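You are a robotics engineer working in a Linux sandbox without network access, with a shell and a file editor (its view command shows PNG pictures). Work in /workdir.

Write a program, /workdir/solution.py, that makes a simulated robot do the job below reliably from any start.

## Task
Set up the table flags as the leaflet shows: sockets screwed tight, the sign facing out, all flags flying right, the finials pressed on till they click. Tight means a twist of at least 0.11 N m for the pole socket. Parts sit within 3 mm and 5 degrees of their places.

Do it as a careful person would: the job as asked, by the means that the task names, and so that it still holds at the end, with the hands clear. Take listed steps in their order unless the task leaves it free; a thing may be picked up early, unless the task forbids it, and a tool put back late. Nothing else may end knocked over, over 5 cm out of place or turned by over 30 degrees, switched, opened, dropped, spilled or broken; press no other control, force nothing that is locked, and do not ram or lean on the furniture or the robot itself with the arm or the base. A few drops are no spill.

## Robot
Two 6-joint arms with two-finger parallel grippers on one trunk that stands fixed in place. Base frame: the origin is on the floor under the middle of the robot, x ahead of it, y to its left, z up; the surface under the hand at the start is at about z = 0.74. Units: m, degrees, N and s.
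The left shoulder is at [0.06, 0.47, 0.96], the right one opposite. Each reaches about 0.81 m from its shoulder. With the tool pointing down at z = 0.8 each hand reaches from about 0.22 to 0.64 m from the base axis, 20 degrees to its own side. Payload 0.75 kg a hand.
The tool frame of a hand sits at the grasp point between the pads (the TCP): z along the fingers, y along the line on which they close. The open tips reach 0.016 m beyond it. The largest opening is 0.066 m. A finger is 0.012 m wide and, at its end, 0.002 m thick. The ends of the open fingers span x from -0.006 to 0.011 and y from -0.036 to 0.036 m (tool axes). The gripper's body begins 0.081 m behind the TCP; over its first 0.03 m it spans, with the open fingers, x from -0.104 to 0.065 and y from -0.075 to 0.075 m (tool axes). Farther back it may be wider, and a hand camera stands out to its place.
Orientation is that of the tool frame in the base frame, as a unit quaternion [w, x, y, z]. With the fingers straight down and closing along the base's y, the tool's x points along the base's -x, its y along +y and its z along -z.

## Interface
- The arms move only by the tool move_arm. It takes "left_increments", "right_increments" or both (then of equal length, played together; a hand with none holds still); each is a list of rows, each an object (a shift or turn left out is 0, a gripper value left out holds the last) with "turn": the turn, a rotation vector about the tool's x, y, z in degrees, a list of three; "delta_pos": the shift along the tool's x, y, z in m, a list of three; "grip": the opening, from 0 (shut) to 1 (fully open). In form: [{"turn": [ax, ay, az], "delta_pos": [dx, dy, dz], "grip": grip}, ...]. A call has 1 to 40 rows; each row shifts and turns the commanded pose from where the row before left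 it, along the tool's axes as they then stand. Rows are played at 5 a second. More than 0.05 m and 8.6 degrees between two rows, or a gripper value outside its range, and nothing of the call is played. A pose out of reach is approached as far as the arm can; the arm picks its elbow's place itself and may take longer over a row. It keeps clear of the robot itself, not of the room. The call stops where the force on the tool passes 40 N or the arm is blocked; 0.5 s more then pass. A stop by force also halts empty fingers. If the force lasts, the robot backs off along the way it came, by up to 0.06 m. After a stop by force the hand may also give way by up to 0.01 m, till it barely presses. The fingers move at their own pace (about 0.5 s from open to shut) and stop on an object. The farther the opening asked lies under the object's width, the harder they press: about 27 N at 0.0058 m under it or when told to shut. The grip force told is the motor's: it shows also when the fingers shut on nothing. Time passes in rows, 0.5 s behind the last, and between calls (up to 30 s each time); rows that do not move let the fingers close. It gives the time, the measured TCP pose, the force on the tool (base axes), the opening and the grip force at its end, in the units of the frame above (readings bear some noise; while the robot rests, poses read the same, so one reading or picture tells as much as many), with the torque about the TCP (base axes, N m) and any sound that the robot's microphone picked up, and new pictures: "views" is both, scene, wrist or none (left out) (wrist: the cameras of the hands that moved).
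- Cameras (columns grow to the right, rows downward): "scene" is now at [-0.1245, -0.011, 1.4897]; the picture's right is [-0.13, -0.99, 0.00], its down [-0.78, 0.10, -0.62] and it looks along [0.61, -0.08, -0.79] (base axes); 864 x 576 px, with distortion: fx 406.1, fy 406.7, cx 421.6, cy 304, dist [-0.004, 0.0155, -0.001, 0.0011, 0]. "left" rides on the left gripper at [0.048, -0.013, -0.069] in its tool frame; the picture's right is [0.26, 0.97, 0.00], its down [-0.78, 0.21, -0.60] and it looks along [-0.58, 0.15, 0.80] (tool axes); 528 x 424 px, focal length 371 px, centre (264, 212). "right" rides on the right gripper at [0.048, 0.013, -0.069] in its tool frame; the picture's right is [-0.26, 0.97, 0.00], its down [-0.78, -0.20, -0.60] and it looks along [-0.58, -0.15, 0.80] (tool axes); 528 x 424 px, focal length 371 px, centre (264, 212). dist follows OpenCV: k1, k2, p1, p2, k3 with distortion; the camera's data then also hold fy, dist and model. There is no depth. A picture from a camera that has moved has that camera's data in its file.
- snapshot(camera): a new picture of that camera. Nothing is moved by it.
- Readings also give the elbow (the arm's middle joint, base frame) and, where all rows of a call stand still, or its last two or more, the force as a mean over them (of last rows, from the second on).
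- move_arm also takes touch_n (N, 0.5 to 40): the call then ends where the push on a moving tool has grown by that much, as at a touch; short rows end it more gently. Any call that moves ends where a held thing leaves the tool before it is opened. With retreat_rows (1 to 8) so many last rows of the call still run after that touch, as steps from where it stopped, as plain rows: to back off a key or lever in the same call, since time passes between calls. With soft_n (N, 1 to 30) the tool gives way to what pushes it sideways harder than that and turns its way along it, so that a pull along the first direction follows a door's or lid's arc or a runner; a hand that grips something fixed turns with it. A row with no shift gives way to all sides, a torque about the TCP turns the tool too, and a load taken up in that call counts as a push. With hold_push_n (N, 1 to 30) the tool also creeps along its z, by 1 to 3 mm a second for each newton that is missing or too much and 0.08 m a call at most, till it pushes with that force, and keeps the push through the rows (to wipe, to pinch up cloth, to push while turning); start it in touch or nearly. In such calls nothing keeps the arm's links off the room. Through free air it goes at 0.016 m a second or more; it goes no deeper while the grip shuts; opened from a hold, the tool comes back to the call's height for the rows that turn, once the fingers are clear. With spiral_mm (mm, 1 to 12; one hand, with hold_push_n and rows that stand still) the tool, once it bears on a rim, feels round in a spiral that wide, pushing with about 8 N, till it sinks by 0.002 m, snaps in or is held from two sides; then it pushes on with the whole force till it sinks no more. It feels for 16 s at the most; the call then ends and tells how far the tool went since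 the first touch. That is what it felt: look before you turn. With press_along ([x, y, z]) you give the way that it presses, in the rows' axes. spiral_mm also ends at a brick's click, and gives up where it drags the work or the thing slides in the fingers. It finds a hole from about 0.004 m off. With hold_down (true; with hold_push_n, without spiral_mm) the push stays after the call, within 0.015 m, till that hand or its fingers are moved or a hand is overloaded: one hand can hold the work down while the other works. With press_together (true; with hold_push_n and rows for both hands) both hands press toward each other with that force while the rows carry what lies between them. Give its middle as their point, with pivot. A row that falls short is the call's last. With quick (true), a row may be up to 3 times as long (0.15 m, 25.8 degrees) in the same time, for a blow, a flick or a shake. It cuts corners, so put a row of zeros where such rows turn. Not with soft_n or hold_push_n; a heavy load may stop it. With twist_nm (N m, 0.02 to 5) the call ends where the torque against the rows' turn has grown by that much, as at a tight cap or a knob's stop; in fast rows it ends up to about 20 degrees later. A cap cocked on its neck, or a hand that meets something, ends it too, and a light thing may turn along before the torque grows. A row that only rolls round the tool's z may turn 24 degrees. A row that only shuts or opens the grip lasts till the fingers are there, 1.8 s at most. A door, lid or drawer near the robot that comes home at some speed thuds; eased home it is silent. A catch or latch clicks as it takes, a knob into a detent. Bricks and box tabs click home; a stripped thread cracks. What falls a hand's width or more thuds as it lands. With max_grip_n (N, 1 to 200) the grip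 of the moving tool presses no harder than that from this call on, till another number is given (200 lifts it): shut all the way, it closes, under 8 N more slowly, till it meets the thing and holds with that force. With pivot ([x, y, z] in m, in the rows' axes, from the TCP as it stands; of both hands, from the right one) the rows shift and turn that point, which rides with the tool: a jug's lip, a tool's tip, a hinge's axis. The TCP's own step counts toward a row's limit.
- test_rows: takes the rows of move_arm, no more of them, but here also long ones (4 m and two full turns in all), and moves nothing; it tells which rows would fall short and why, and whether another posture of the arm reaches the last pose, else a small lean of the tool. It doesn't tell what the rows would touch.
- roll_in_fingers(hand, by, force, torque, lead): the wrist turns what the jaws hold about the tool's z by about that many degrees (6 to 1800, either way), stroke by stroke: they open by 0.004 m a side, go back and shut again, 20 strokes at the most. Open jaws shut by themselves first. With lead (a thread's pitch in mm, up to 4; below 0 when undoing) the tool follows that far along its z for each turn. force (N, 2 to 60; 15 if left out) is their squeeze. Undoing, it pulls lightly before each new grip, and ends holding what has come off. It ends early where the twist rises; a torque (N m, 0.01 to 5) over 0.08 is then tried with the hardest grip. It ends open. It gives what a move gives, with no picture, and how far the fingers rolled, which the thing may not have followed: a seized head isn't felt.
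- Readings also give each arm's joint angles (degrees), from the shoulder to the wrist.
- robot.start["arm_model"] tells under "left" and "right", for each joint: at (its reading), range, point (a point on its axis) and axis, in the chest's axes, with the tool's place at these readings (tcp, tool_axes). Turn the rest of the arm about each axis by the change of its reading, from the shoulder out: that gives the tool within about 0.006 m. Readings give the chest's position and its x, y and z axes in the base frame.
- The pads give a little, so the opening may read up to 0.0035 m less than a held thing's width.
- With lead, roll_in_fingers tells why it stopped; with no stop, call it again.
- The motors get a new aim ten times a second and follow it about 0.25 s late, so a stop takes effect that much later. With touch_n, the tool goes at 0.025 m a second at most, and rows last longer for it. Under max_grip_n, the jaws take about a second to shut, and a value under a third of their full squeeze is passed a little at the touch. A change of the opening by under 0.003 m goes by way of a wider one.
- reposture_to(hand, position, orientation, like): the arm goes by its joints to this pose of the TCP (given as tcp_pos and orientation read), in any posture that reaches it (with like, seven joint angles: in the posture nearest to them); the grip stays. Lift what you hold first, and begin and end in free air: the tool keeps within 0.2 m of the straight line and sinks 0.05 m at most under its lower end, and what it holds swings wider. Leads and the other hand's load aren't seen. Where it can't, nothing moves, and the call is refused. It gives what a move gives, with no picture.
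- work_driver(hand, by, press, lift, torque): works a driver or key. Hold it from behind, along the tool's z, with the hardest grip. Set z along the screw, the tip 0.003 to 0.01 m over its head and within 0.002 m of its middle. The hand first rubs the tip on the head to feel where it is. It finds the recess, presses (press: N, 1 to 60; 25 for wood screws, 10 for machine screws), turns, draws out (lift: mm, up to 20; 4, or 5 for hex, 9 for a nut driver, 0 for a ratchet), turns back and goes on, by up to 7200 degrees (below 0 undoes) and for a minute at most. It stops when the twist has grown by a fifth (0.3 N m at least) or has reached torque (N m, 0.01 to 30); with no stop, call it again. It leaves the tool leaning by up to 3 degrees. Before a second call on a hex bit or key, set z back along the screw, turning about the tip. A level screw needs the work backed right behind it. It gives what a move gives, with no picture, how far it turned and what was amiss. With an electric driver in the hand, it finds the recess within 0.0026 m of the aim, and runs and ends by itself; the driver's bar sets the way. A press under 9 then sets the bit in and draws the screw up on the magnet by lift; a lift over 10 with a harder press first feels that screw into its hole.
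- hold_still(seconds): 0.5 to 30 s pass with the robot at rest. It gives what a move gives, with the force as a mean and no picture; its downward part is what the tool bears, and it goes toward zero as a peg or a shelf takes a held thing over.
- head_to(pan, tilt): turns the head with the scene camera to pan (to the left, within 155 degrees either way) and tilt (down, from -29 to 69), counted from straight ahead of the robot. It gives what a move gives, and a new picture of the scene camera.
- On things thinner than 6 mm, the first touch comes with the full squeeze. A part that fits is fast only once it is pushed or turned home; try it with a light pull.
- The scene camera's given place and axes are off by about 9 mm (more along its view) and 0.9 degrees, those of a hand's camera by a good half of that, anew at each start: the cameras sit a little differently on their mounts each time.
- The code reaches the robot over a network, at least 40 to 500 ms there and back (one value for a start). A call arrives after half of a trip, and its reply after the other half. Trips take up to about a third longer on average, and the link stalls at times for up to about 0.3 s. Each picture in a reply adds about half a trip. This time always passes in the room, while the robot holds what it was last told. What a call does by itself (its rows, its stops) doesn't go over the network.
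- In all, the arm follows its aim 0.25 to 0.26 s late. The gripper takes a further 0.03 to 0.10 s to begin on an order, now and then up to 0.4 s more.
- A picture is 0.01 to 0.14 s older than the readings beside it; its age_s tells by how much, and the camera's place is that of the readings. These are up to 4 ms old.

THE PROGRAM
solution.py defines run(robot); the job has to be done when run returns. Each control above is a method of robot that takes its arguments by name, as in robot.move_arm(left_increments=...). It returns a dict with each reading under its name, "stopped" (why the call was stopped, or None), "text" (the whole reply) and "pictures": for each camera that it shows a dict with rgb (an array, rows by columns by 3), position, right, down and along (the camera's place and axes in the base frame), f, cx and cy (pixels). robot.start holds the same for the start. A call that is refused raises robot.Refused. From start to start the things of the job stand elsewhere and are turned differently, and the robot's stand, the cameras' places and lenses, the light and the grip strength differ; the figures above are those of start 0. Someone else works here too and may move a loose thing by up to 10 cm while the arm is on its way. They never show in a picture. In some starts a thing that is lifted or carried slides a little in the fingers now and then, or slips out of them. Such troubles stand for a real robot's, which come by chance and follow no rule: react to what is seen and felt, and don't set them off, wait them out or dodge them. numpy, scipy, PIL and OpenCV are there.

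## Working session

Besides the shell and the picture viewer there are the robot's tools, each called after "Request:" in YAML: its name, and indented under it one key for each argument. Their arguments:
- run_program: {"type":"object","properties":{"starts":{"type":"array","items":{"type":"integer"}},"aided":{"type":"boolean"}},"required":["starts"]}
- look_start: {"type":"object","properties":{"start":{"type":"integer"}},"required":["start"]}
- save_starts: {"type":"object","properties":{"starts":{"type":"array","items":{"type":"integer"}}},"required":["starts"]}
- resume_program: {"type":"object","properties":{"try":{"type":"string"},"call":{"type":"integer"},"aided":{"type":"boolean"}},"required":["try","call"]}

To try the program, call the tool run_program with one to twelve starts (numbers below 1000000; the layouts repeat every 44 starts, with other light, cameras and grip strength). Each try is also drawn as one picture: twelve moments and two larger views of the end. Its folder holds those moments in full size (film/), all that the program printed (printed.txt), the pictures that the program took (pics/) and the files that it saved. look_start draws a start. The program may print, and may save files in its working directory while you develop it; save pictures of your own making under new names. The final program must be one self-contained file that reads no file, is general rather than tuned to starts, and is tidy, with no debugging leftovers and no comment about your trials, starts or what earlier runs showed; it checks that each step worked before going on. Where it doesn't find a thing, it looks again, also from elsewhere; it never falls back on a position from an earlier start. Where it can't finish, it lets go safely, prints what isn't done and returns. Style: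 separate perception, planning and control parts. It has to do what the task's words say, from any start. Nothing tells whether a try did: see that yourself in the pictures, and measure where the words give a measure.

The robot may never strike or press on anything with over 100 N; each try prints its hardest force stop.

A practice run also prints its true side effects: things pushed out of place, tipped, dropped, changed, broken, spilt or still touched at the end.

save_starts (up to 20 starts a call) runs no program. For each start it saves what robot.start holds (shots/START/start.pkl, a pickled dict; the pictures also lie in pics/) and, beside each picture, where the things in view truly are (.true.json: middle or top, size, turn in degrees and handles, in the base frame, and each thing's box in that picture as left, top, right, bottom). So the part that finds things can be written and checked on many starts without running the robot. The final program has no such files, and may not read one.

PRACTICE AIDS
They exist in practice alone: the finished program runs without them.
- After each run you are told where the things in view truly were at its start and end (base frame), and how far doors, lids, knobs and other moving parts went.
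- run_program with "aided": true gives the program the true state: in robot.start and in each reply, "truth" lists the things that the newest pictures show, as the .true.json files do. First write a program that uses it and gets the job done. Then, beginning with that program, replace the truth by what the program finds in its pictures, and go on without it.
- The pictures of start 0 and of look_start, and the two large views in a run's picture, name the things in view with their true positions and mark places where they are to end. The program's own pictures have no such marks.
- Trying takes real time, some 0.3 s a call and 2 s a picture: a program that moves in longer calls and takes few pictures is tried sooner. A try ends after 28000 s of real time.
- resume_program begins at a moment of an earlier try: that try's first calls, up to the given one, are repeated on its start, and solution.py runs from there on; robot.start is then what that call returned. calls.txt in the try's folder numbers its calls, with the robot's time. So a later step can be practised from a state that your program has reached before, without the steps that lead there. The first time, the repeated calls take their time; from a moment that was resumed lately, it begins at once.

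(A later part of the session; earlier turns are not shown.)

```bash
cd /workdir && cat dev/p5_skills.py
```

```text
# ---- taking and passing parts ----

WIDTH = {'socket': 0.0184, 'finial': 0.0166, 'pole': 0.008, 'flag': 0.014, 'sign': 0.004}
LEAST_SUPPORT = {'socket': 0.55, 'finial': 0.55, 'pole': 0.35, 'flag': 0.35, 'sign': 0.35}


def calibrate(hand):
    """Learns anew how an arm bends, from pictures of the plinth."""
    hand.other.go_home()
    hand.calibration, supports = Calibration(hand.linkage, hand.calibration.base), []
    for tool in calibration_poses(hand):
        hand.travel(tool, FULL_OPENING)
        supports.append(hand.look(afresh=True).fit.support)
    hand.go_home()
    if sum(supports) < 3 * (0.77 - 0.08 * hand.whim):
        raise Setback(f'the {hand.side} hand does not find its bearings')


def look_at(hands, spot, slope):
    """Has the hand that can do it best take a picture of a spot: (hand, view)."""
    options = [(*viewpoint(hand.space(FULL_OPENING, ignore=[hand.other]), hand.mount, spot, slope), hand) for hand in hands]
    _, tool, hand = min(options, key=lambda option: option[0])
    if tool is None:
        raise Setback('no hand can get a close look')
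    hand.other.go_home()
    hand.travel(tool, FULL_OPENING)
    return hand, hand.look()


def close_on(hand, part, tool, doubt):
    """Goes to a tool pose on a part, following the part with the camera, and shuts the fingers on it."""
    on_part, where = inverse(part.pose) @ tool, part.pose
    middle = pose(carry(on_part, PAD))
    hand.travel(backed(tool), OPENING[part.kind])
    for distance, share in ((0.018, 1.0), (0.0, 0.1)):
        fit = hand.find(hand.look(), part.kind, where, seen_from(middle, doubt * share))
        if not fit.good or fit.support < LEAST_SUPPORT[part.kind]:
            raise Lost(f'the {part.kind} is not where it was')
        where = part.pose = fit.pose
        hand.slide(backed(where @ on_part, distance))
    hand.settle(where @ on_part)
    hand.grip(0)
    log('    opening', mm(hand.opening), hand.reply[hand.side + '_finger_force'])  #dev
    if abs(hand.opening + 0.0014 - (0.002 if on_cloth(part.kind, inverse(on_part)) else WIDTH[part.kind])) > 0.0022:
        raise Lost(f'the fingers missed the {part.kind}')
    hand.load, hand.load_width, hand.in_hand = part, hand.opening, centred(part.kind, inverse(hand.tool) @ where)


def take(hand, part, hold, giver=None):
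    """Grips a part as planned, and lifts it or has the giver let go of it."""
    space = hand.space(OPENING[part.kind], ignore=[part] if giver else [part, hand.other])
    tool = visit(space, part.kind, part.pose, 0.0 if giver else part.rise, hold.in_hand, -LENIENCE)[1]
    if tool is None:
        raise Setback(f'the {hand.side} hand cannot reach the {part.kind}')
    if giver:
        close_on(hand, part, tool, spread(3.5, 2.0))
        let_go(giver)
    else:
        hand.other.go_home()
        close_on(hand, part, tool, resting_doubt(part.pose, 4, 2, 1.5, 0.4 if part.upright else 3))
        hand.slide(shifted(hand.tool, part.rise * UP), step=0.006)
    if not hand.look().load_fit.good and hand.load_width < 0.002:
        hand.load = None
        raise Lost(f'the {part.kind} did not come along')


def let_go(hand):
    """Opens the fingers and draws them back, as far as the arm allows."""
    hand.load = None
    hand.grip(hand.load_width + 0.022)
    with suppress(Setback):
        hand.slide(backed(hand.tool))


def hover(hand, where, rise):
    """Brings the load to rise above a pose. Gives the tool's pose for the load at that pose."""
    kind = hand.load.kind
    for _ in range(3):
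        in_hand = hand.in_hand
        _, tool, raised = visit(hand.space(OPENING[kind], ignore=[hand.other]), kind, where, rise, in_hand, -LENIENCE)
        if tool is None:
            raise Setback(f'the {hand.side} hand cannot bring the {kind} to its place')
        hand.other.go_home()
        hand.travel(raised)
        hand.look()
        if angle_between(in_hand[:3, 2], hand.in_hand[:3, 2]) < 4 * DEG:
            break
    return tool


def aligned(hand, where):
    """The tool's pose that has the load at this pose; all but the sign keep their own heading."""
    held = hand.held
    if hand.load.kind != 'sign':
        where = pose(where[:3, 3], turn_between(held[:3, 2], where[:3, 2]) @ held[:3, :3])
    return where @ inverse(hand.in_hand)


def sink(hand, mouth, depth, force):
    """Lowers the load into a mouth till it stops under a push of force, or snaps in. Gives how deep it went."""
    foot, push = hand.in_hand[:3, 3], 0.0
    level, up = aligned(hand, mouth), mouth[:3, 2] if mouth[2, 2] > 0.9 else UP
    for _ in range(40):
        reached = mouth[2, 3] - hand.held[2, 3]
        stride = 0.002 if push else np.clip(depth - reached - 0.002, 0.003, 0.025 if reached > 0.005 else 0.003)
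        hand.nudge(shifted(level, -(reached + stride) * up), foot, push, free=reached + stride < -0.002)
        gained = mouth[2, 3] - hand.held[2, 3] - reached
        log('      sink', push, mm(hand.held[:3, 3] - mouth[:3, 3]), hand.force)  #dev
        if gained < 0.0008 and push >= force or reached + gained > depth + 0.005 or hand.heard_snap:
            break
        if gained < 0.0008 or gained > 0.002:
            push = np.clip(push + (force / 2 if gained < 0.0008 else -force / 2), 0, force)
    reached = mouth[2, 3] - hand.held[2, 3]
    hand.follow([hand.q], free=False)
    return reached


def set_down(hand, station):
    """Puts the load on the board and lets go of it."""
    part, hand.heard_snap = hand.load, False
    hover(hand, station, 0.015)
    hand.settle(aligned(hand, shifted(station, 0.006 * UP)), hand.in_hand[:3, 3])
    sink(hand, station, 0.004, 1.0)
    part.pose = pose(np.r_[hand.held[:2, 3], station[2, 3]], station[:3, :3])
    let_go(hand)


def lay_down(hand):
    """Leaves the load on a free spot of the board."""
    part = hand.load
    space = hand.space(OPENING[part.kind], ignore=[hand.other])
    spots = [pose([x, y, BOARD_Z]) for x, y in product((-0.12, -0.06, -0.02), np.arange(-0.2, 0.31, 0.05))]
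    spots = [spot for spot in spots if cdist(carry_beads(spot, BEADS[part.kind])[:, :3], space.obstacles[:, :3]).min() > 0.03]
    if spots:
        set_down(hand, min(spots, key=lambda spot: visit(space, part.kind, spot, 0.015, hand.in_hand)[0]))


def hand_over(giver, station, next_holds):
    """Passes the load to the other hand in the air, in the easiest of the given holds."""
    part, taker = giver.load, giver.other
    hover(giver, station, 0.0)
    space = taker.space(OPENING[part.kind], ignore=[part], also=[giver.spheres(backed(giver.tool))])
    hold = best_grasp(space, part.kind, next_holds, part.pose, 0.0)[1]
    if hold is None:
        raise Setback(f'the {taker.side} hand cannot take the {part.kind} over')
    take(taker, part, hold, giver)


def fetch(hands, part, seat, rise):
    """Gets a part into a hand that can bring it to its seat, and gives that hand."""
    for _ in range(7):
        way = plan_carry(hands, part, seat, rise)
        if way.hand is None:
            raise Setback(f'neither hand can bring the {part.kind} to its place')
        log('plan', part.kind, '%.1f' % way.cost, way.hand.side, way.station is not None and mm(way.station[:3, 3]))  #dev
        if way.hand.load is not part:
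            take(way.hand, part, way.hold)
        elif way.station is None:
            return way.hand
        elif part.kind in SET_DOWN:
            set_down(way.hand, way.station)
        else:
            hand_over(way.hand, way.station, way.next_holds)
    raise Setback(f'the {part.kind} could not be passed on')


# ---- fitting one part into another ----

@dataclass
class Joint:
    """How deep a part goes over or into its bearer, how hard it is pushed, and how well it must be aimed."""
    depth: float
    force: float
    tolerance: float
    angle: float = 1.5 * DEG

    @property
    def rise(self):
        return self.depth + 0.014

    def is_home(self, reached):
        """A part that sinks too deep has gone down beside its bearer."""
        return 0.9 * self.depth - 0.0022 < reached < self.depth + min(0.0045, 0.35 * self.depth)


JOINTS = {'socket': Joint(0.007, 2, 0.0010), 'sign': Joint(0.007, 3, 0.0010, 0.6 * DEG),
          'pole': Joint(0.027, 3, 0.0007), 'flag': Joint(HEIGHT['mast'], 3, 0.0007), 'finial': Joint(0.0074, 5, 0.0007)}
BEARER_DOUBT = {'socket': spread(np.array([1.5, 1.5, 0.5]), 0.5), 'pole': spread(np.array([1.5, 1.5, 0.7]), 0.9),
                'mast': spread(np.array([2, 2, 0.7]), np.array([1, 1, 2.5]))}


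def mouth_of(kind, where):
    top = carry(where, HEIGHT[kind] * UP)
    return pose(top, where[:3, :3] if kind == 'slot' else turn_between(UP, where[:3, 2]))


class Aim:
    """Where a hand must take its load's foot to meet the top of a bearer, as pictures of both have shown it."""

    def __init__(self, hand, bearer):
        self.hand, self.bearer, self.watcher = hand, bearer, None
        self.pose, self.doubt = mouth_of(bearer.kind, bearer.pose), spread(2.5, 0.8)
        self.ray, self.depth_doubt = np.array([1.0, 0, 0]), 0.001

    @property
    def miss(self):
        """The load's pose as seen from the mouth."""
        return to_twist(inverse(self.pose) @ self.hand.held)

    def post_watcher(self, tools):
        """Brings the other hand's camera to the side, clear of this hand at the given poses."""
        hand, other = self.hand, self.hand.other
        space = other.space(FULL_OPENING, also=[hand.spheres(tool) for tool in tools])
        sight = self.bearer.top - carry(hand.tool, hand.mount[:3, 3])
        slope, width = (18 * DEG, 0.0) if self.bearer.kind in BEARER_DOUBT else (32 * DEG, 0.15)
        tool = viewpoint(space, other.mount, self.bearer.top, slope, width, across=sight)[1]
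        if tool is not None:
            other.travel(tool, FULL_OPENING)
            self.watcher, self.ray = other, unit(self.bearer.top - carry(tool, other.mount[:3, 3]))

    def find_bearer(self, hand, view):
        """The bearer in a picture. What belongs to the plinth is as well known as the hand's place."""
        kind, where = self.bearer.kind, self.bearer.pose
        if kind in BEARER_DOUBT:
            return hand.find(view, kind, where, BEARER_DOUBT[kind])
        return replace(view.fit, pose=where, covariance=seen_from(inverse(where) @ hand.tool, view.doubt))

    def take_in(self, load, bearer, blur=np.zeros(3)):
        """Takes in the fits of the load and of the bearer from one picture, with more doubt along blur. True if they served."""
        if not (load.good and bearer.good):
            return False
        believed = self.hand.held
        seen = self.pose @ inverse(mouth_of(self.bearer.kind, bearer.pose)) @ load.pose
        frame = inverse(pose(load.pose[:3, 3]))
        noise = (seen_from(frame @ load.pose, load.covariance) + seen_from(frame @ bearer.pose, bearer.covariance)
                 + spread(0.15, 0.2))
        noise[:3, :3] += np.outer(blur, blur)
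        keyed = self.bearer.kind == 'slot'
        swing = to_twist(believed @ inverse(seen))[3:] if keyed else np.cross(seen[:3, 2], believed[:3, 2])
        gain = self.doubt @ np.linalg.inv(self.doubt + noise)
        step = gain @ np.r_[believed[:3, 3] - seen[:3, 3], swing]
        self.pose = pose(self.pose[:3, 3] + step[:3], turn(step[3:] * [1, 1, keyed]) @ self.pose[:3, :3])
        self.doubt = self.doubt - gain @ self.doubt
        log('    aim step', mm(step[:3]), dg(step[3:]), 'miss', mm(self.miss[:3]), dg(self.miss[3:]), 'sd', mm(np.sqrt(np.diag(self.doubt))[:3]))  #dev
        return True

    def glance(self, jolt=0.0):
        """Looks with the holding hand's camera. After a touch the load may have shifted by jolt, in mm and degrees."""
        hand, before = self.hand, self.hand.held
        view = hand.look()
        self.pose = hand.held @ inverse(before) @ self.pose
        shift, swing = gap(before, hand.held)
        self.doubt = self.doubt + spread(0.6 + jolt + shift / MM, 0.3 + jolt + swing / DEG)
        if self.take_in(replace(view.load_fit, pose=hand.held), self.find_bearer(hand, view)):
            self.depth_doubt = 0.004
        return view

    def glance_round_load(self):
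        """Where the load hides the bearer from its own hand's camera, the hand steps aside for a look."""
        hand, view = self.hand, self.glance(jolt=0.5)
        start = shifted(hand.tool, (self.pose[2, 3] + 0.010 - hand.held[2, 3]) * UP)
        aside = side_step(hand.space(loaded=True), view, hand.mount, start, self.bearer)
        if aside is not None:
            log('    side step', mm(aside[:3, 3] - start[:3, 3]))  #dev
            hand.slide(start)
            hand.slide(aside)
            self.glance(jolt=1.0)
            hand.slide(start)

    def observe(self, jolt=0.0):
        """Looks with both cameras."""
        hand, watcher = self.hand, self.watcher
        self.glance(jolt)
        if watcher:
            view = watcher.look()
            bearer = self.find_bearer(watcher, view.behind(hand.load.solids()))
            guess = mouth_of(self.bearer.kind, bearer.pose) @ inverse(self.pose) @ hand.held
            load = watcher.find(view, hand.load.kind, guess, spread(2.0 + jolt / 2, 1.0 + jolt))
            self.take_in(load, bearer, self.depth_doubt * self.ray)

    def line_up(self, joint, offset):
        """Brings the load just over a pose that is given from the mouth, till the pictures show it there."""
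        hand = self.hand
        for count in range(5):
            height = 0.003 if count or hand.held[2, 3] < (self.pose @ offset)[2, 3] + 0.009 else 0.007
            goal = aligned(hand, shifted(self.pose @ offset, height * UP))
            hand.settle(goal, hand.in_hand[:3, 3], 0.8 * joint.tolerance, joint.angle, rounds=6)
            self.observe()
            goal = aligned(hand, self.pose @ offset)
            miss = (hand.held - self.pose @ offset)[:3, 3]
            if np.hypot(*miss[:2]) < joint.tolerance and gap(hand.tool, goal)[1] < 1.5 * joint.angle and miss[2] < 0.006:
                return


def withdraw(hand, height):
    hand.slide(shifted(hand.tool, max(height, 0.002) * UP), step=0.006, free=False)


def plug(aim, joint, offset):
    """One try to put a round part on, aimed a little aside. True if it went all the way."""
    hand = aim.hand
    aim.line_up(joint, pose(offset))
    reached = sink(hand, aim.pose @ pose(offset), joint.depth, joint.force)
    log('    depth', mm(reached))  #dev
    if hand.heard_snap if hand.load.kind == 'finial' else joint.is_home(reached):
        return True
    withdraw(hand, max(reached, 0) + 0.004)
    return False


SIGN_TILT, SIGN_INSET, SIGN_DIP = 4 * DEG, 0.004, 0.0045
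SIGN_PROBES = np.array([-0.4, -1.1, 0.3, -1.8, 1.0, -0.4, -2.5, 1.7]) * MM


def tilted_sign(end, tilt, corner):
    """The sign's pose from the slot's mouth, with the lower corner of one end so far from its place."""
    pivot = np.array([0, end * 0.06, 0])
    return pose(pivot + corner, turn([-end * tilt, 0, 0])) @ pose(-pivot)


def highest_corner(offset):
    """The height of the sign's higher foot corner, from a twist of its pose."""
    return offset[2] + 0.06 * abs(offset[3])


def slot_in(aim, joint, offset):
    """One try to put the sign in: a corner first, then along to the slot's end, then level. True if it is in."""
    hand = aim.hand
    end = np.sign(hand.tool[1, 0] - 0.5 * hand.tool[1, 2])

    def corner():
        return carry(hand.in_hand, [0, end * 0.06, 0])

    def corner_from_mouth():
        return carry(inverse(aim.pose) @ hand.tool, corner())

    def over(aside, inset, height, tilt=SIGN_TILT):
        return aligned(hand, aim.pose @ tilted_sign(end, tilt, [aside, -end * inset, height]))

    aim.line_up(joint, tilted_sign(end, SIGN_TILT, [0, -end * SIGN_INSET, 0]))
    for aside in SIGN_PROBES + offset[0] / 3:
        hand.settle(over(aside, SIGN_INSET, 0.0025), corner(), 0.0004, joint.angle, rounds=3)
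        for depth in (0.0005, 0.003, SIGN_DIP):
            hand.nudge(over(aside, SIGN_INSET, -depth), corner(), free=False, exact=depth < 0.001)
        aim.observe(jolt=0.7)
        log('    probe', mm(aside), mm(corner_from_mouth()), plinth(hand.robot))  #dev
        if corner_from_mouth()[2] < -0.002:
            break
        withdraw(hand, 0.003)
    else:
        return False
    aside = corner_from_mouth()[0]
    for beyond in (0.003, 0.005):
        for height, share in ((-SIGN_DIP, 1), (-0.006, 0.6), (-0.007, 0.3), (-0.0075, 0)):
            hand.nudge(over(aside, -beyond, height, share * SIGN_TILT), corner(), free=False, exact=False)
        sink(hand, aim.pose @ pose([aside, end * 0.001, 0]), joint.depth, joint.force)
        aim.observe(jolt=2.0)
        if abs(aim.miss[0]) < 0.0024 and highest_corner(aim.miss) < -0.0025:
            return True
        if corner_from_mouth()[2] > -0.002:
            break
    withdraw(hand, 0.012)
    return False


# Along and across the watching camera's line of sight.
SEARCH_OFFSETS = np.array([(0, 0, 0), (0, 0, 0), (1.3, 0, 0), (-1.3, 0, 0), (2.6, 0, 0), (-2.6, 0, 0), (0, 1.1, 0),
                           (0, -1.1, 0)]) * MM


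def mate(hand, bearer, seat):
    """Puts the load over or into its bearer, and keeps hold of it. Gives the hand that has the best view of it."""
    kind, hand.heard_snap = hand.load.kind, False
    joint = JOINTS[kind]
    seated = hover(hand, seat, joint.rise)
    aim = Aim(hand, bearer)
    aim.post_watcher([seated, backed(seated)])
    try:
        for count, offset in enumerate(carry(pose(rotation=turn_z(np.arctan2(aim.ray[1], aim.ray[0]))), SEARCH_OFFSETS)):
            if kind in ('pole', 'flag') and count < 2:
                aim.glance_round_load()
            aim.observe(jolt=0.5)
            if (slot_in if kind == 'sign' else plug)(aim, joint, offset):
                return aim.watcher if aim.watcher and kind == 'sign' else hand
        raise Setback(f'the {kind} does not go onto the {bearer.kind}')
    except Setback:
        if hand.load:
            withdraw(hand, aim.pose[2, 3] + 0.014 - hand.held[2, 3])
        raise


def swing_flag(hand):
    """Turns the held flag round its pole till it flies to the right."""
    for _ in range(3):
        error = yaw_of(hand.held)
        if abs(error) < 1.0 * DEG:
            return
        count = int(abs(error) / (4 * DEG)) + 1
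        flags = [hand.held @ pose(rotation=turn_z(-error * k / count)) for k in range(1, count + 1)]
        hand.follow(hand.postures([flag @ inverse(hand.in_hand) for flag in flags]), free=False)
        hand.look()


# ---- screwing ----

THREAD_TURN, THREAD_LENGTH = 1090 * DEG, 0.003
SNUG_TWIST, TIGHT_TWIST = 0.10, 0.15


class Screwing:
    """Turns a socket down its stud: in long strokes by its neck, then in short ones by its knurled base."""

    def __init__(self, socket, stud):
        self.socket, self.stud, self.turned, self.arc, self.hold = socket, stud, 0.0, None, None

    def tool_at(self, heading):
        self.socket.pose = pose(self.stud + max(0, 1 - self.turned / THREAD_TURN) * THREAD_LENGTH * UP)
        return pose(self.socket.foot, turn_z(heading)) @ inverse(self.hold.in_hand)

    def heading(self):
        return self.arc.outward + yaw_of(pose(rotation=turn_z(-self.arc.outward)) @ self.arc.hand.tool)

    def sweep(self, goal, step, **options):
        hand, start = self.arc.hand, self.heading()
        headings = np.linspace(start, goal, int(abs(goal - start) / step) + 2)[1:]
        return hand.follow(hand.postures([self.tool_at(heading) for heading in headings]), **options)

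    def stroke(self, centre, half, step, twist):
        """One grip and turn. True if the twist rose to the given limit."""
        hand = self.arc.hand
        centre = np.clip(centre, self.arc.low + half, self.arc.high - half)
        self.sweep(centre + half, 7.5 * DEG)
        hand.settle(self.tool_at(centre + half), tolerance=0.0007)
        start = self.heading()
        hand.grip(0)
        width = hand.opening
        if not 0.014 < width < 0.030:
            raise Setback('the fingers missed the socket')
        stopped = not self.sweep(centre - half, step, twist_nm=twist, free=False)
        self.turned += start - self.heading()
        log('stroke', dg([start - self.arc.outward, self.heading() - self.arc.outward]), 'total', dg(self.turned), twist, stopped, mm(width), mm((self.tool_at(self.heading()) - hand.tool)[:3, 3]), hand.reply[hand.side + '_ft_torque'][2], peek(hand, self.stud))  #dev
        hand.grip(width + 0.011)
        return stopped

    def approach(self, hold, heading, distances):
        hand, self.hold = self.arc.hand, hold
        for distance in distances:
            hand.look()
            hand.slide(backed(self.tool_at(heading), distance))

    def tighten(self, hands):
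        arc = self.arc = max((widest_arc(hand, self.socket) for hand in hands), key=lambda arc: arc.merit)
        if arc.hand is None:
            raise Setback('neither hand can turn the socket')
        hand, short = arc.hand, min(16 * DEG, (arc.high - arc.low) / 2)
        middle, self.hold = np.clip(arc.outward, arc.low + short, arc.high - short), neck_grasp(arc.lean)
        log('arc', hand.side, dg([arc.low - arc.outward, arc.high - arc.outward]), arc.lean)  #dev
        hand.other.go_home()
        hand.travel(backed(self.tool_at(middle)), 0.030)
        self.approach(neck_grasp(arc.lean), middle, (0.018, 0.0))
        while self.turned < THREAD_TURN - 70 * DEG:
            half = min(arc.high - arc.low, THREAD_TURN - 50 * DEG - self.turned) / 2
            if self.stroke(middle, half, 6 * DEG, SNUG_TWIST) and self.turned > 0.85 * THREAD_TURN:
                break
        self.sweep(middle, 7.5 * DEG)
        hand.grip(0.040)
        self.approach(base_grasp(arc.lean), middle, (0.008, 0.0))
        stops = 0
        for _ in range(14):
            stops += self.stroke(middle, short, 2 * DEG, TIGHT_TWIST) and self.turned > THREAD_TURN - 30 * DEG
            if stops >= 2 and self.turned > THREAD_TURN + 30 * DEG or stops >= 5:
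                break
        hand.slide(backed(hand.tool))
        for each in hands:
            each.calibration.loosen()
        hand.look()
        if stops < 2:
            raise Setback('the socket does not get tight')
```

```bash
cd /workdir && cat dev/p4_control.py dev/p6_job.py
```

```text
# ======================================================================================
# Control
# ======================================================================================

TRIM_RATE = np.array([0.3, 0.3, 0.3, 0.2, 0.2, 0.2])


class Setback(Exception):
    """A step did not work out; the job may try it again."""


class Lost(Setback):
    """A part is not where it was thought to be, and has to be found anew."""


class Servo:
    """Moves one soft arm by joint angles, allowing for the weight and friction that hold each joint back."""

    def __init__(self, robot, side):
        self.robot, self.side, self.linkage = robot, side, Linkage(side)
        self.read(robot.start)
        self.command, self.command_known = self.q, False
        self.drift, self.trim = np.zeros(6), np.zeros((2, 6))
        self.heard_snap = False

    def read(self, reply):
        self.reply = reply
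        w, x, y, z = reply[self.side + '_orientation']
        self.told = pose(reply[self.side + '_tcp_pos'], Rotation.from_quat([x, y, z, w]).as_matrix())
        angles = np.delete(reply[self.side + '_joint angles'], 2) * DEG
        miss = self.told[:3, 3] - self.linkage.tool(angles)[:3, 3]
        self.q = angles + np.linalg.lstsq(self.linkage.jacobian(angles)[:3], miss, rcond=0.05)[0]
        self.opening = reply[self.side + '_opening']
        self.force = np.array(reply[self.side + '_ft_force'])

    def lead(self, q, way):
        """How far each joint's aim must lie from its reading for it to turn this way, or to rest."""
        levers = self.linkage.levers(q)
        slack = JOINT_SLACK + JOINT_LOADED_SLACK * np.abs(levers)
        return -JOINT_SAG * levers + way * slack + np.select([way < 0, way > 0], self.trim, self.trim.mean(0))

    def rows_to(self, aims):
        """The rows that take the command through these joint aims."""
        rows, last = [], self.linkage.tool(self.command)
        for aim in map(self.linkage.tool, aims):
            shift, swing = gap(last, aim)
            for now in between(last, aim, int(max(shift / 0.048, swing / (8.4 * DEG))) + 1):
                step = to_twist(inverse(last) @ now)
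                rows.append({'delta_pos': step[:3].tolist(), 'turn': (step[3:] / DEG).tolist()})
                last = now
        return rows

    def take_in(self, reply):
        before = self.q
        self.read(reply)
        self.drift = np.clip(self.drift + (self.q - before) / (0.4 * DEG), -1, 1)
        self.heard_snap |= bool(re.search(r'heard:.*(snap|click)', reply['text']))
        if re.search('now the measured one|out of reach', reply['text']):
            self.command, self.command_known = self.q, False

    def play(self, aims=(), opening=None, **options):
        """Sets the opening, if one is given, then goes through the aims. False if a twist limit ended it."""
        rows = [] if opening is None else [{'grip': float(np.clip(opening / FULL_OPENING, 0, 1))}]
        rows = rows + self.rows_to(aims) or [{}]
        self.command = aims[-1] if len(aims) else self.command
        for first in range(0, len(rows), 40):
            self.take_in(self.robot.move_arm(**{self.side + '_increments': rows[first:first + 40]}, **options))
            stopped = self.reply['stopped']
            if stopped and 'torque grew' in self.reply['text']:
                return False
            if stopped or 'out of reach' in self.reply['text']:
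                raise Setback(f'the {self.side} arm was stopped: {stopped or "out of reach"}')
        return True

    def anchor(self):
        """Rows count from the commanded pose, which is not told; this sets it outright."""
        aim = self.command if self.command_known else self.q + self.lead(self.q, np.zeros(6))
        tool = self.linkage.tool(aim)
        with suppress(self.robot.Refused):
            self.take_in(self.robot.reposture_to(
                hand=self.side, position=tool[:3, 3].tolist(), like=np.insert(aim / DEG, 2, 0).tolist(),
                orientation=np.roll(Rotation.from_matrix(tool[:3, :3]).as_quat(), 1).tolist()))
            self.command, self.command_known = aim, True

    def follow(self, path, bend=0.0, free=True, exact=False, **options):
        """Goes through joint readings. bend is what a push takes; in free air the friction is learned.

        The motors ignore the last millimetre of a move; an exact one ends in a small roll that wakes them.
        """
        if not self.command_known:
            self.anchor()
        aims, last, way = [], self.q, np.zeros(6)
        for q in path:
            way = np.where(np.abs(q - last) > 0.01 * DEG, np.sign(q - last), way)
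            aims.append(q + self.lead(q, way) + bend)
            last = q
        if exact:
            aims.insert(-1, aims[-1] + np.array([0, 0, 0, 0, 0, -1.2 * DEG * (way[5] or 1)]))
        if not self.play(aims, **options):
            return False
        if free:
            short = np.clip(last - self.q, -0.4 * DEG, 0.4 * DEG) * (way != 0) * TRIM_RATE
            self.trim = np.clip(0.98 * self.trim + short * np.where([way < 0, way > 0], 1.0, 0.5), -DEG, DEG)
        return True


class Hand(Servo):
    """One arm with its gripper and camera. It takes and gives true poses."""

    def __init__(self, robot, side, base, parts):
        super().__init__(robot, side)
        self.calibration, self.parts = Calibration(self.linkage, base), parts
        self.mount = inverse(self.told) @ View(robot.start['pictures'][side]).told
        self.home = base @ pose([0.30, -0.40 * self.linkage.sign, 1.08], grip_axes(0.3 * self.linkage.sign, 0))
        self.other, self.load, self.in_hand, self.load_width, self.whim = None, None, None, 0.0, 0.0

    @property
    def tool(self):
        return self.calibration.true_tool(self.q, self.drift)

    @property
    def held(self):
        return self.tool @ self.in_hand

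    def take_in(self, reply):
        super().take_in(reply)
        if self.load and ('left the tool' in (reply['stopped'] or '') or self.opening < 0.6 * self.load_width - 0.0006):
            part, self.load, self.command, self.command_known = self.load, None, self.q, False
            raise Lost(f'the {part.kind} slipped out of the {self.side} hand')
        if self.load:
            self.load.pose = self.held

    def spheres(self, tool=None):
        """The room that this arm takes, now or with the tool at a given pose; the robot wants a margin round its links."""
        q = self.q if tool is None else self.calibration.joints(tool)
        spheres = Space(self.calibration, hand_beads(self.opening), None).spheres(q)
        spheres[spheres[:, 3] > 0.03, 3] += 0.018
        return spheres

    def space(self, opening=None, ignore=(), loaded=False, also=()):
        """The free space for this hand, bare or with its load."""
        moving = hand_beads(self.opening if opening is None else opening)
        if loaded and self.load:
            moving = np.r_[moving, carry_beads(self.in_hand, BEADS[self.load.kind])]
        obstacles = [carry_beads(part.pose, BEADS[part.kind]) for part in self.parts
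                     if part is not self.load and part not in ignore]
        if self.other not in ignore:
            obstacles.append(self.other.spheres())
        return Space(self.calibration, moving, np.concatenate([FIXED_BEADS, *obstacles, *also]), self.whim)

    # ---- moving ----

    def postures(self, tools):
        """Joint readings for a run of tool poses."""
        path, drift, last = [], self.drift, self.q
        for tool in tools:
            q = self.calibration.joints(tool, drift)
            if q is None or np.abs(q - last).max() > 40 * DEG:
                raise Setback(f'the {self.side} arm cannot follow a straight way')
            drift = np.clip(drift + (q - last) / (0.4 * DEG), -1, 1)
            path.append(q)
            last = q
        return path

    def slide(self, goal, step=0.012, **options):
        """Moves the tool on a straight line."""
        shift, swing = gap(self.tool, goal)
        count = int(max(shift / step, swing / (6 * DEG))) + 1
        return self.follow(self.postures(between(self.tool, goal, count)), **options)

    def nudge(self, goal, point, push=0.0, exact=True, **options):
        """One small move that puts a point of the tool over its place, and may push it down.

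        The big joints stick and land coarsely, so small errors are left to the wrist.
        """
        tool, effect = self.tool, self.linkage.jacobian(self.q, point)
        error = np.r_[carry(goal, point) - carry(tool, point), to_twist(goal @ inverse(tool))[3:]]
        care = 1 / np.array([0.25 * MM, 0.25 * MM, 1.5 * MM, 0.7 * DEG, 0.7 * DEG, 0.7 * DEG])
        used = np.ones(6, bool)
        for _ in range(2):
            rows = effect * used * care[:, None]
            step = np.linalg.solve(rows.T @ rows + np.eye(6) / (4 * DEG) ** 2, rows.T @ (error * care))
            used = np.abs(step) >= np.array([0.15, 0.18, 0.22, 0, 0, 0]) * DEG
        count = int(np.linalg.norm(error[:3]) / 0.004) + 1
        path = list(np.linspace(self.q, self.q + step, count + 1)[1:])
        return self.follow(path, bend=-push * effect[2] / JOINT_STIFFNESS, exact=exact, **options)

    def settle(self, goal, point=PAD, tolerance=0.001, angle=1.5 * DEG, rounds=4):
        """Corrects the tool's pose till a point that rides with it is over its place."""
        for _ in range(rounds):
            miss = carry(goal, point) - carry(self.tool, point)
            if np.hypot(*miss[:2]) < tolerance and abs(miss[2]) < 0.002 and gap(self.tool, goal)[1] < angle:
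                return
            self.nudge(goal, point)

    def travel(self, goal, opening=None):
        """Goes round whatever is in the way to a pose in free air."""
        space = self.space(max(self.opening, opening or 0), loaded=True)
        target = space.posture(goal)
        way = None if target is None else space.route(self.q, target) or space.route(self.q, target, margin=0.006)
        if way is None:
            raise Setback(f'the {self.side} hand has no free way')
        for q in way:
            self.follow(space.steps(self.q, q, 0.03, 7.5 * DEG), opening=opening)
            opening = None
        self.anchor()

    def go_home(self):
        if gap(self.tool, self.home)[0] > 0.03:
            self.travel(self.home)

    def grip(self, opening, force=200):
        self.play(opening=opening, max_grip_n=force)

    # ---- looking ----

    def finger_solids(self):
        return fingers(self.opening) + fingers(self.opening, KNUCKLE)

    def picture(self):
        """A picture from the hand at rest, with the fingers of both hands as its covers."""
        self.play(views='wrist')
        view = View(self.reply['pictures'][self.side])
        view.pose = self.tool @ self.mount
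        view.covers = ([solid.at(inverse(self.mount)) for solid in self.finger_solids()]
                       + [solid.at(inverse(view.pose) @ self.other.tool) for solid in self.other.finger_solids()])
        return view

    def find_mount(self):
        """Measures the camera's place on the hand from the fingers in its pictures."""
        sights = []
        for opening in (0.046, FULL_OPENING):
            self.grip(opening)
            view = self.picture()
            view.covers = []
            sights.insert(0, Sight(view, [[finger] for finger in fingers(self.opening)], inverse(self.mount)))
        fit = fit_pose(sights, np.eye(4), seen_from(self.mount, spread(np.array([3.5, 3.5, 6]), 0.35)), tries=6)
        if fit.support > 0.45:
            self.mount = inverse(fit.pose) @ self.mount
        return fit

    def landmarks(self, with_board):
        groups = [PLINTH, SLOT_RIM] + [part.solids() for part in self.parts if part.fitted and part.kind == 'socket']
        groups += [[STUD[0].at(pose(stud))] for stud in STUDS
                   if not any(np.linalg.norm(part.foot - stud) < 0.03 for part in self.parts)]
        return groups + ([BOARD] + [[solid] for solid in WOODWORK] if with_board else [])

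    def find_load(self, view):
        """How the load sits in the fingers; where it fits badly, it may have slid or swung in them.

        A flat thing is seen edge on, which tells no more than the pads do.
        """
        kind = self.load.kind
        guess = centred(kind, self.in_hand)
        sight, pads = sight_of(view, kind, guess, inverse(self.mount)), inverse(guess) @ pose(PAD)
        if held_flat(kind, guess):
            doubt = seen_from(pads, spread(np.array([4, 0.3, 4]), np.array([0.4, 4, 0.4])))
            return replace(fit_pose([sight], guess, doubt), pose=guess, covariance=doubt)
        fit = fit_pose([sight], guess, seen_from(pads, spread(np.array([2, 0.8, 2]), np.array([1.5, 3, 1.5]))))
        if fit.support < 0.6:
            wide = seen_from(pads, spread(np.array([5, 0.8, 5]), np.array([2, 9, 2])))
            fit = max(fit, fit_pose([sight], guess, wide, tries=6), key=lambda fit: fit.score)
        return fit

    def find_plinth(self, view, tool, afresh):
        """Fits the board's frame as seen from the tool. Afresh, the long edges may match far along themselves."""
        raised = [part for part in self.parts if part.foot[2] > PLINTH_Z - 0.005 and part is not self.load]
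        screens = [solid for part in raised if not (part.fitted and part.kind == 'socket') for solid in part.solids()]
        sights = [Sight(view.behind(screens), self.landmarks(with_board=afresh), inverse(self.mount))]
        slides = [(0, y, 0) for y in np.arange(-0.06, 0.061, 0.004) if afresh]
        return fit_pose(sights, inverse(tool), seen_from(tool, view.doubt), slides=slides)

    def look(self, afresh=False):
        """Takes a picture, and measures in it how the load sits and where the hand is by the plinth."""
        view = self.picture()
        if self.load:
            view.load_fit = self.find_load(view)
            if view.load_fit.good:
                self.in_hand = view.load_fit.pose
            view.covers += [solid.at(inverse(self.mount) @ self.in_hand) for solid in SHAPES[self.load.kind]]
        tool, view.doubt = self.calibration.predict(self.q, self.drift)
        view.fit = self.find_plinth(view, tool, afresh)
        if view.fit.support > 0.45 and view.fit.points > 40:
            before, view.doubt = view.doubt, seen_from(inverse(tool), view.fit.covariance)
            self.calibration.correct(to_twist(inverse(tool) @ inverse(view.fit.pose)), before, view.doubt)
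        view.pose = self.tool @ self.mount
        if self.load:
            self.load.pose = self.held
        return view

    def find(self, view, kind, guess, doubt):
        """Fits a part near a guessed pose in one of this hand's pictures."""
        doubt = doubt + seen_from(inverse(guess) @ self.tool, view.doubt)
        view = view.behind([solid for part in self.parts for solid in part.solids()
                            if part.fitted and np.linalg.norm((part.foot - guess[:3, 3])[:2]) > 0.03])
        return fit_pose([sight_of(view, kind, guess, inverse(view.pose))], guess, doubt)


# ======================================================================================
# The job
# ======================================================================================

PLACES = ('right', 'middle', 'left')
FLAG_COLOURS = ('purple', 'orange', 'teal')
KIT = ([('pole', 'brass')] * 3 + [('flag', colour) for colour in FLAG_COLOURS] + [('sign', 'red')]
       + [('socket', 'brass')] * 3 + [('finial', 'brass')] * 3)
HEAD_POSES = ((0, 52), (18, 58), (-18, 58), (0, 44))
LOOKOUTS = [np.array([x, y, BOARD_Z]) for x, y in product((0.1, -0.1), (0.25, 0.0, -0.25))]
SEATED_DOUBT = {'socket': spread(np.array([1.5, 1.5, 3]), 1.5), 'pole': spread(np.array([1.5, 1.5, 4]), 1.5),
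                'sign': spread(np.array([0.7, 1.5, 3]), np.array([2.5, 1, 0.6])), 'finial': spread(4, 3),
                'flag': spread(np.array([3, 4, 4]), np.array([2, 1.5, 3]))}
POLE_LEAN = 2 * DEG
TRIES = 5


class Job:
    """Keeps track of the parts, and takes the leaflet's steps in their order."""

    def __init__(self, robot):
        self.robot, self.hands, self.fitted = robot, [], {}
        self.parts = [Part('pole', pose(cup)) for cup in CUPS]
        self.chosen, self.screwing = None, {}

    # ---- finding things ----

    def overviews(self):
        """Pictures of the board from one head pose after the other, each with the board's pose."""
        for pan, tilt in HEAD_POSES:
            view = View(self.robot.head_to(pan=pan, tilt=tilt)['pictures']['scene'])
            board = find_board(view)
            if board is not None:
                yield view, board

    def views(self):
        """Pictures to search for parts in: the head's first, then the hands'."""
        for hand in self.hands:
            hand.go_home()
        yield from (view for view, _ in self.overviews())
        for spot in LOOKOUTS:
            yield look_at(self.hands, spot, 70 * DEG)[1]

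    def take_stock(self, view):
        """Replaces what is known of the loose parts by what a picture shows."""
        survey = Survey(view)
        found = [part for part in self.parts if part.fitted]
        found += [pole for pole in (Part('pole', pose(cup)) for cup in CUPS) if survey.shows(pole) > 0.25]
        for part in found:
            survey.explain(part.solids())
        for kind, colour in KIT:
            if sum((part.kind, part.colour) == (kind, colour) for part in found) < KIT.count((kind, colour)):
                where = survey.search(kind, colour)
                if where is not None:
                    found.append(Part(kind, where, colour))
                    survey.explain(found[-1].solids())
        self.parts[:] = found
        log_stock(self, view)  #dev

    def choose(self, kind, colour):
        """Finds a loose part of this kind. Those farthest right go first, as the places do, and lying ones last."""
        for view in self.views():
            self.take_stock(view)
            loose = [part for part in self.parts if (part.kind, part.colour) == (kind, colour) and not part.fitted]
            lying = None
            for part in sorted(loose, key=lambda part: part.foot[1]):
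                if kind not in SET_DOWN or self.inspect(part):
                    if part.upright:
                        return part
                    lying = lying or part
            if lying:
                return lying
        raise Setback(f'no {kind} is to be found')

    def inspect(self, part):
        """Has a close look at how a small part stands or lies. False if it isn't there."""
        middle = (part.foot + part.top) / 2
        _, view = look_at(self.hands, middle, 50 * DEG)
        fit = identify(view, part.kind, middle)
        log_identify(self, view, part, fit)  #dev
        if fit.support < LEAST_SUPPORT[part.kind]:
            return False
        part.pose = fit.pose
        if part.upright:
            part.pose = pose(np.r_[part.foot[:2], surface_z(part.foot)])
        return True

    # ---- the steps ----

    def prepare(self):
        """Finds the board, and learns where the cameras sit and how the arms bend."""
        board = next((board for _, board in self.overviews()), None)
        if board is None:
            raise Setback('the board is not to be found')
        if not self.hands:
            left, right = self.hands = [Hand(self.robot, side, inverse(board), self.parts) for side in ('left', 'right')]
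            left.other, right.other = right, left
        for hand in self.hands:
            with suppress(Setback):
                hand.slide(shifted(hand.tool, max(0, hand.home[2, 3] - hand.tool[2, 3]) * UP), step=0.03)
        self.take_stock(next(self.views()))
        for hand in self.hands:
            hand.find_mount()
            calibrate(hand)

    def install(self, kind, colour, bearer, place):
        """Fits a part of the kit onto its bearer, and checks that it stays there."""
        joint = JOINTS[kind]
        seat = mouth_of(bearer.kind, bearer.pose) @ pose(-joint.depth * UP)
        part = self.chosen = self.chosen or self.choose(kind, colour)
        hand = fetch(self.hands, part, seat, joint.rise)
        viewer = mate(hand, bearer, seat)
        if kind == 'flag':
            with suppress(Setback):
                swing_flag(hand)
        let_go(hand)
        fit = self.find_seated(viewer, kind, seat)
        offset = to_twist(inverse(seat) @ fit.pose)
        log('  seated', kind, mm(offset[:3]), dg(offset[3:]))  #dev
        if not fit.good:
            raise Lost(f'the {kind} did not stay on the {bearer.kind}')
        if (highest_corner(offset) if kind == 'sign' else offset[2]) > max(0.004, joint.depth / 4) and kind != 'finial':
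            part.pose, part.rise = fit.pose, max(LIFT, joint.rise - offset[2])
            raise Setback(f'the {kind} is not all the way down')
        part.pose, part.fitted = seat, True
        self.fitted[kind, place], self.chosen = part, None

    def find_seated(self, viewer, kind, seat):
        """Looks for a part on its seat, if need be also from elsewhere."""
        guess = shifted(seat, 0.001 * UP)
        fit = viewer.find(viewer.look(), kind, guess, SEATED_DOUBT[kind])
        if not fit.good:
            with suppress(Setback):
                viewer, view = look_at(self.hands, carry(seat, HEIGHT[kind] / 2 * UP), 25 * DEG)
                fit = viewer.find(view, kind, guess, SEATED_DOUBT[kind])
        return fit

    def fit_socket(self, place):
        self.install('socket', 'brass', Part('stud', pose(STUDS[place])), place)

    def fit_sign(self):
        self.install('sign', 'red', Part('slot', pose(SLOT)), 1)

    def fit_pole(self, place):
        self.install('pole', 'brass', self.fitted['socket', place], place)

    def fit_flag(self, place):
        pole = self.fitted['pole', place]
        self.install('flag', FLAG_COLOURS[place], pole, place)
        pole.pose = pose(pole.foot, turn([POLE_LEAN, 0, 0]))
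        self.fitted['flag', place].pose = pole.pose @ pose(COLLAR * UP)

    def fit_finial(self, place):
        self.install('finial', 'brass', Part('mast', self.fitted['flag', place].pose), place)

    def trim_flag(self, place):
        """Checks from above that a flag flies to the right, and turns it if it doesn't."""
        flag = self.fitted['flag', place]
        for _ in range(4):
            hand, view = look_at(self.hands, carry(flag.pose, [0, -0.05, 0.07]), 65 * DEG)
            fit = hand.find(view, 'flag', flag.pose, spread(2, np.array([1, 1, 12])))
            log('  flag yaw', dg(yaw_of(fit.pose)))  #dev
            if not fit.good:
                raise Setback('the flag is not to be seen')
            flag.pose = flag.pose @ pose(rotation=turn_z(yaw_of(fit.pose) - yaw_of(flag.pose)))
            if abs(yaw_of(flag.pose)) < 2.5 * DEG:
                return
            hand, tool = plan_swing(self.hands, flag)
            if hand is None:
                raise Setback('neither hand can turn the flag')
            hand.other.go_home()
            upright = flag.pose @ pose(rotation=turn_z(-yaw_of(flag.pose)))
            close_on(hand, flag, tool, spread(2, 1.5))
            swing_flag(hand)
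            let_go(hand)
            flag.pose = upright
        raise Setback('the flag does not stay turned')

    def steps(self):
        """What is to be done, in order: (name, action)."""
        yield 'finding the board', self.prepare
        for place, name in enumerate(PLACES):
            yield f'putting the {name} socket on', partial(self.fit_socket, place)
            yield f'screwing the {name} socket tight', partial(self.tighten_socket, place)
        yield 'putting the sign in', self.fit_sign
        for words, action in (('putting the {} pole in', self.fit_pole), ('putting the {} flag on', self.fit_flag),
                              ('pressing the {} finial on', self.fit_finial), ('setting the {} flag right', self.trim_flag)):
            for place, name in enumerate(PLACES):
                yield words.format(name), partial(action, place)

    def tighten_socket(self, place):
        self.screwing.setdefault(place, Screwing(self.fitted['socket', place], STUDS[place])).tighten(self.hands)

    # ---- when something goes wrong ----

    def recover(self, setback):
        """Frees the empty hands and takes them out of the way."""
        if isinstance(setback, Lost) and not any(hand.load for hand in self.hands):
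            self.chosen = None
        for hand in self.hands:
            with suppress(Setback):
                if not hand.load and gap(hand.tool, hand.home)[0] > 0.03:
                    hand.grip(min(hand.opening + 0.016, FULL_OPENING))
                    hand.slide(backed(hand.tool, 0.03))
            with suppress(Setback):
                if not hand.load:
                    hand.go_home()

    def attempt(self, name, action):
        for count in range(TRIES):
            for hand in self.hands:
                hand.whim = min(count, 2)
            log('STEP', name, self.robot.calls, self.robot.last['time_s'])  #dev
            try:
                action()
                return True
            except Setback as setback:
                print(f'{name}: {setback}')
                log('SETBACK', setback)  #dev
                self.recover(setback)
        return False

    def finish(self):
        """Lays down whatever is still held, and takes the hands clear."""
        for hand in self.hands:
            if hand.load:
                with suppress(Setback):
                    lay_down(hand)
        self.recover(None)


def run(robot):
    job = Job(robot)
    steps = list(job.steps())
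    while steps and job.attempt(*steps[0]):
        steps.pop(0)
    job.finish()
    print('Not done: ' + '; '.join(name for name, _ in steps) if steps else 'The table flags are set up.')
```

```bash
cd /workdir && cat dev/p0_geometry.py dev/p1_kit.py
```

```text
"""Sets up the table flags: sockets, sign, poles, flags and finials, in the leaflet's order.

Parts of the file: geometry, the kit's shapes, perception, planning, control, the job.
Poses are 4 x 4 matrices in the board's frame: its origin is on the floor under the middle
of the board, x runs away from the robot, y to the left and z up. Lengths are in metres.
"""
import re
from contextlib import suppress
from copy import copy
from dataclasses import dataclass, replace
from functools import cached_property, partial
from itertools import groupby, product, takewhile

import cv2
import numpy as np
from scipy.linalg import block_diag
from scipy.spatial import ConvexHull
from scipy.spatial.distance import cdist
from scipy.spatial.transform import Rotation

# ======================================================================================
# Geometry
# ======================================================================================

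MM = 0.001
DEG = np.pi / 180
UP = np.array([0.0, 0.0, 1.0])


def unit(v):
    return np.asarray(v, float) / (np.linalg.norm(v) + 1e-12)


def pose(position=(0, 0, 0), rotation=None):
    result = np.eye(4)
    result[:3, 3] = position
    if rotation is not None:
        result[:3, :3] = rotation
    return result


def turn(vector):
    return cv2.Rodrigues(np.array(vector, float))[0]


def turn_y(angle):
    c, s = np.cos(angle), np.sin(angle)
    return np.array([[c, 0, s], [0, 1, 0], [-s, 0, c]])


def turn_z(angle):
    c, s = np.cos(angle), np.sin(angle)
    return np.array([[c, -s, 0], [s, c, 0], [0, 0, 1]])


def turn_between(a, b):
    """The shortest rotation that takes direction a to direction b."""
    axis = np.cross(a, b)
    return turn(unit(axis) * np.arctan2(np.linalg.norm(axis), np.dot(a, b)))


def angle_between(a, b):
    return np.arccos(np.clip(unit(a) @ unit(b), -1, 1))


def yaw_of(t):
    return np.arctan2(-t[0, 1], t[1, 1])


def inverse(t):
    return pose(-t[:3, :3].T @ t[:3, 3], t[:3, :3].T)


def carry(t, points):
    return np.asarray(points) @ t[:3, :3].T + t[:3, 3]


def shifted(t, offset):
    return pose(t[:3, 3] + offset, t[:3, :3])


def from_twist(twist):
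    return pose(twist[:3], turn(twist[3:]))


def to_twist(t):
    return np.r_[t[:3, 3], Rotation.from_matrix(t[:3, :3]).as_rotvec()]


def adjoint(t):
    """Maps a small twist given in the frame t to the frame that t is given in."""
    result = np.zeros((6, 6))
    result[:3, :3] = result[3:, 3:] = t[:3, :3]
    result[:3, 3:] = np.cross(t[:3, 3], t[:3, :3], axis=0)
    return result


def spread(shift, angle):
    """Covariance of a twist from its standard deviations in mm and degrees."""
    return np.diag(np.r_[np.ones(3) * shift * MM, np.ones(3) * angle * DEG] ** 2)


def seen_from(t, covariance):
    """The covariance of a twist in the frame t, for the frame that t is given in."""
    return adjoint(t) @ covariance @ adjoint(t).T


# ======================================================================================
# The shapes of the kit and of the hand
# ======================================================================================

class Solid:
    """A convex piece, and how it stands out against what is round it in a picture."""

    def __init__(self, points, tone='any', origin=None):
        self.points, self.tone, self.origin = np.asarray(points, float), tone, origin

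    @cached_property
    def planes(self):
        if self.origin:
            return self.origin[0].planes @ inverse(self.origin[1])
        return np.unique(ConvexHull(self.points, qhull_options='QJ').equations.round(4), axis=0)

    def at(self, where):
        return Solid(carry(where, self.points), self.tone, (self, where))


def block(xs, ys, zs, tone='any', bevel=0.0):
    """A box between the given bounds, all in mm."""
    corners = np.array(list(product(xs, ys, zs)), float)
    if bevel:
        inward = np.sign(corners.mean(0) - corners) * bevel
        corners = np.concatenate([corners + inward * (1 - axis) for axis in np.eye(3)])
    return Solid(corners * MM, tone)


def lathe(profile, tone='any', x=0.0, y=0.0):
    """An upright round piece from its (radius, height) pairs, all in mm."""
    around = np.arange(32) * np.pi / 16
    rings = [np.c_[x + r * np.cos(around), y + r * np.sin(around), np.full(32, z)] for r, z in profile]
    return Solid(np.concatenate(rings) * MM, tone)


TABLE_Z, BOARD_Z, PLINTH_Z = 0.740, 0.749, 0.771
BOARD_HALF = np.array([0.16, 0.41])
STUDS = [np.array([0.074, y, PLINTH_Z]) for y in (-0.125, 0.0, 0.125)]
SLOT = np.array([0.030, 0.0, PLINTH_Z])
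CUPS = [np.array([0.100, y, BOARD_Z]) for y in (0.230, 0.292, 0.354)]

BOARD = [block((-160, 160), (-410, 410), (749, 749), 'board')]
PLINTH = [block((17.5, 102.5), (-160, 160), (749, 771), 'dark', bevel=2)]
SLOT_RIM = [block((24.8, 35.2), (-64, 64), (771, 778), 'brass')]
STUD = [lathe([(2.9, 0), (2.9, 9), (1.9, 10)], 'bright')]
WOODWORK = ([lathe([(9.4, 749), (9.4, 779)], 'wood', 100, y) for y in (230, 292, 354)]
            + [lathe([(3.4, 749), (3.4, 753.4)], 'wood', -85.5, y) for y in (230, 292, 354)])

SHAPES = {
    'socket': [lathe([(13.4, 0), (13.9, 0.5), (13.9, 10.1), (11.7, 11.8)], 'brass'),
               lathe([(9.2, 5), (9.2, 41.3), (8.5, 42)], 'brass')],
    'finial': [lathe([(7.1, 0), (7.1, 11.4), (5, 14)], 'brass'),
               lathe([(8.3 * np.cos(a), 20.4 + 8.3 * np.sin(a)) for a in np.linspace(-1.5, 1.5, 15)], 'brass')],
    'pole': [lathe([(5, 80.5), (6.9, 83.5), (6.9, 97.2)], 'brass'),
             lathe([(3.1, 0), (4, 0.9), (4, 179.1), (3.1, 180)], 'pale')],
    'flag': [lathe([(7, 0), (7, 70)], 'pale'), block((-1, 1), (-112, -6.9), (0, 70), 'dyed')],
    'sign': [block((-2, 2), (-60, 60), (0, 34))],
}
SIGN_FACE = [block((-2, -1.9), (-59.7, 59.7), (0.5, 33.3), 'red')]
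ROUND = ('socket', 'finial', 'pole')
SET_DOWN = ('socket', 'finial')
COLLAR, BALL, LIFT = 0.0972, 0.0204, 0.035
# A mast is a pole with its flag, whose loose sleeve hangs toward the cloth.
SHAPES['mast'] = ([solid.at(pose([0, -0.0007, 0])) for solid in SHAPES['flag']]
                  + [solid.at(pose(-COLLAR * UP)) for solid in SHAPES['pole']])
HEIGHT = {'socket': 0.042, 'finial': 0.0287, 'pole': 0.180, 'flag': 0.070, 'sign': 0.034, 'mast': 0.180 - COLLAR,
          'stud': 0.010, 'slot': 0.007}

FULL_OPENING = 0.066
FINGER = np.array([[9.4, 0, 14.9], [-0.6, 0, 14.9], [9.4, 1.77, 14.9], [-0.6, 1.77, 14.9], [22.8, 4.87, -35],
                   [-18.4, 4.87, -35], [19.3, 23.7, -35], [-8, 18, -35]]) * MM
KNUCKLE = block((-24, 28), (5, 30), (-62, -33)).points


def fingers(opening, piece=FINGER):
    """Both fingers in the tool's frame."""
    return [Solid((piece + [0, opening / 2, 0]) * [1, side, 1], 'dark') for side in (1, -1)]


def beads(*rows):
    """Spheres that stand in for a shape in clearance checks; a row is (xs, ys, zs, radius) in mm."""
    return np.array([[*centre, row[3]] for row in rows for centre in product(*row[:3])], float) * MM


def carry_beads(where, spheres):
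    return np.c_[carry(where, spheres[:, :3]), spheres[:, 3]]


BEADS = {
    'socket': beads(([-6, 6], [-6, 6], [6], 6.5), ([0], [0], [14, 21, 28, 34], 10)),
    'finial': beads(([0], [0], [6, 13, 20.4], 8.5)),
    'pole': beads(([0], [0], range(4, 180, 7), 4.5), ([0], [0], [85, 91], 7.5)),
    'flag': beads(([0], [0], range(7, 64, 8), 7.5), ([0], range(-109, -10, 12), range(3, 70, 16), 3)),
    'sign': beads(([0], range(-57, 58, 9), [3, 17, 31], 3)),
}
FINGER_BEADS = beads(([2, 7], [1], [12], 3), ([-2, 4, 10], [3.5], [2], 4), ([-6, 3, 12], [7], [-12], 6),
                     ([-9, 2, 13], [12], [-28], 9), ([-10, 14], [17], [-48], 14))
BODY_BEADS = beads(([0], range(-60, 61, 20), [-78], 21), ([-3], [0], [-110, -140, -170, -200], 32),
                   ([-50], [0], [-120], 20), ([-83], [0], [-118], 29), ([55], [-13, 13], [-77], 14),
                   ([35], [0], [-85], 12))
# Table, board, plinth, slot, sign holder, the leaning leaflet (three steps), the things beside the board, the wall shelf.
FURNITURE = np.array([[(-200, -1200, 0), (800, 1200, 740)], [(-160, -410, 0), (160, 410, 749)],
                      [(17.5, -160, 0), (102.5, 160, 771)], [(25, -64, 0), (35, 64, 778)],
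                      [(-93, -122, 0), (-77, -38, 758)], [(175, -310, 0), (800, 310, 780)],
                      [(210, -320, 0), (800, 320, 830)], [(250, -330, 0), (800, 330, 1010)],
                      [(150, -1200, 0), (800, -450, 1100)], [(230, -1200, 1250), (800, 1200, 2000)]]) * MM
FIXED_BEADS = beads(([100], [230, 292, 354], [757, 770], 11), ([74], [-125, 0, 125], [777], 4),
                    ([-85.5], [230, 292, 354], [750], 4))


@dataclass(eq=False)
class Part:
    """A part of the kit. Its pose has the origin at its foot and z along its axis; lifted by rise, it is free."""
    kind: str
    pose: np.ndarray
    colour: str = 'brass'
    fitted: bool = False
    rise: float = LIFT

    @property
    def foot(self):
        return self.pose[:3, 3]

    @property
    def axis(self):
        return self.pose[:3, 2]

    @property
    def top(self):
        return self.foot + HEIGHT[self.kind] * self.axis

    @property
    def upright(self):
        return self.axis[2] > 0.9

    def solids(self):
        return [solid.at(self.pose) for solid in SHAPES[self.kind]]
```

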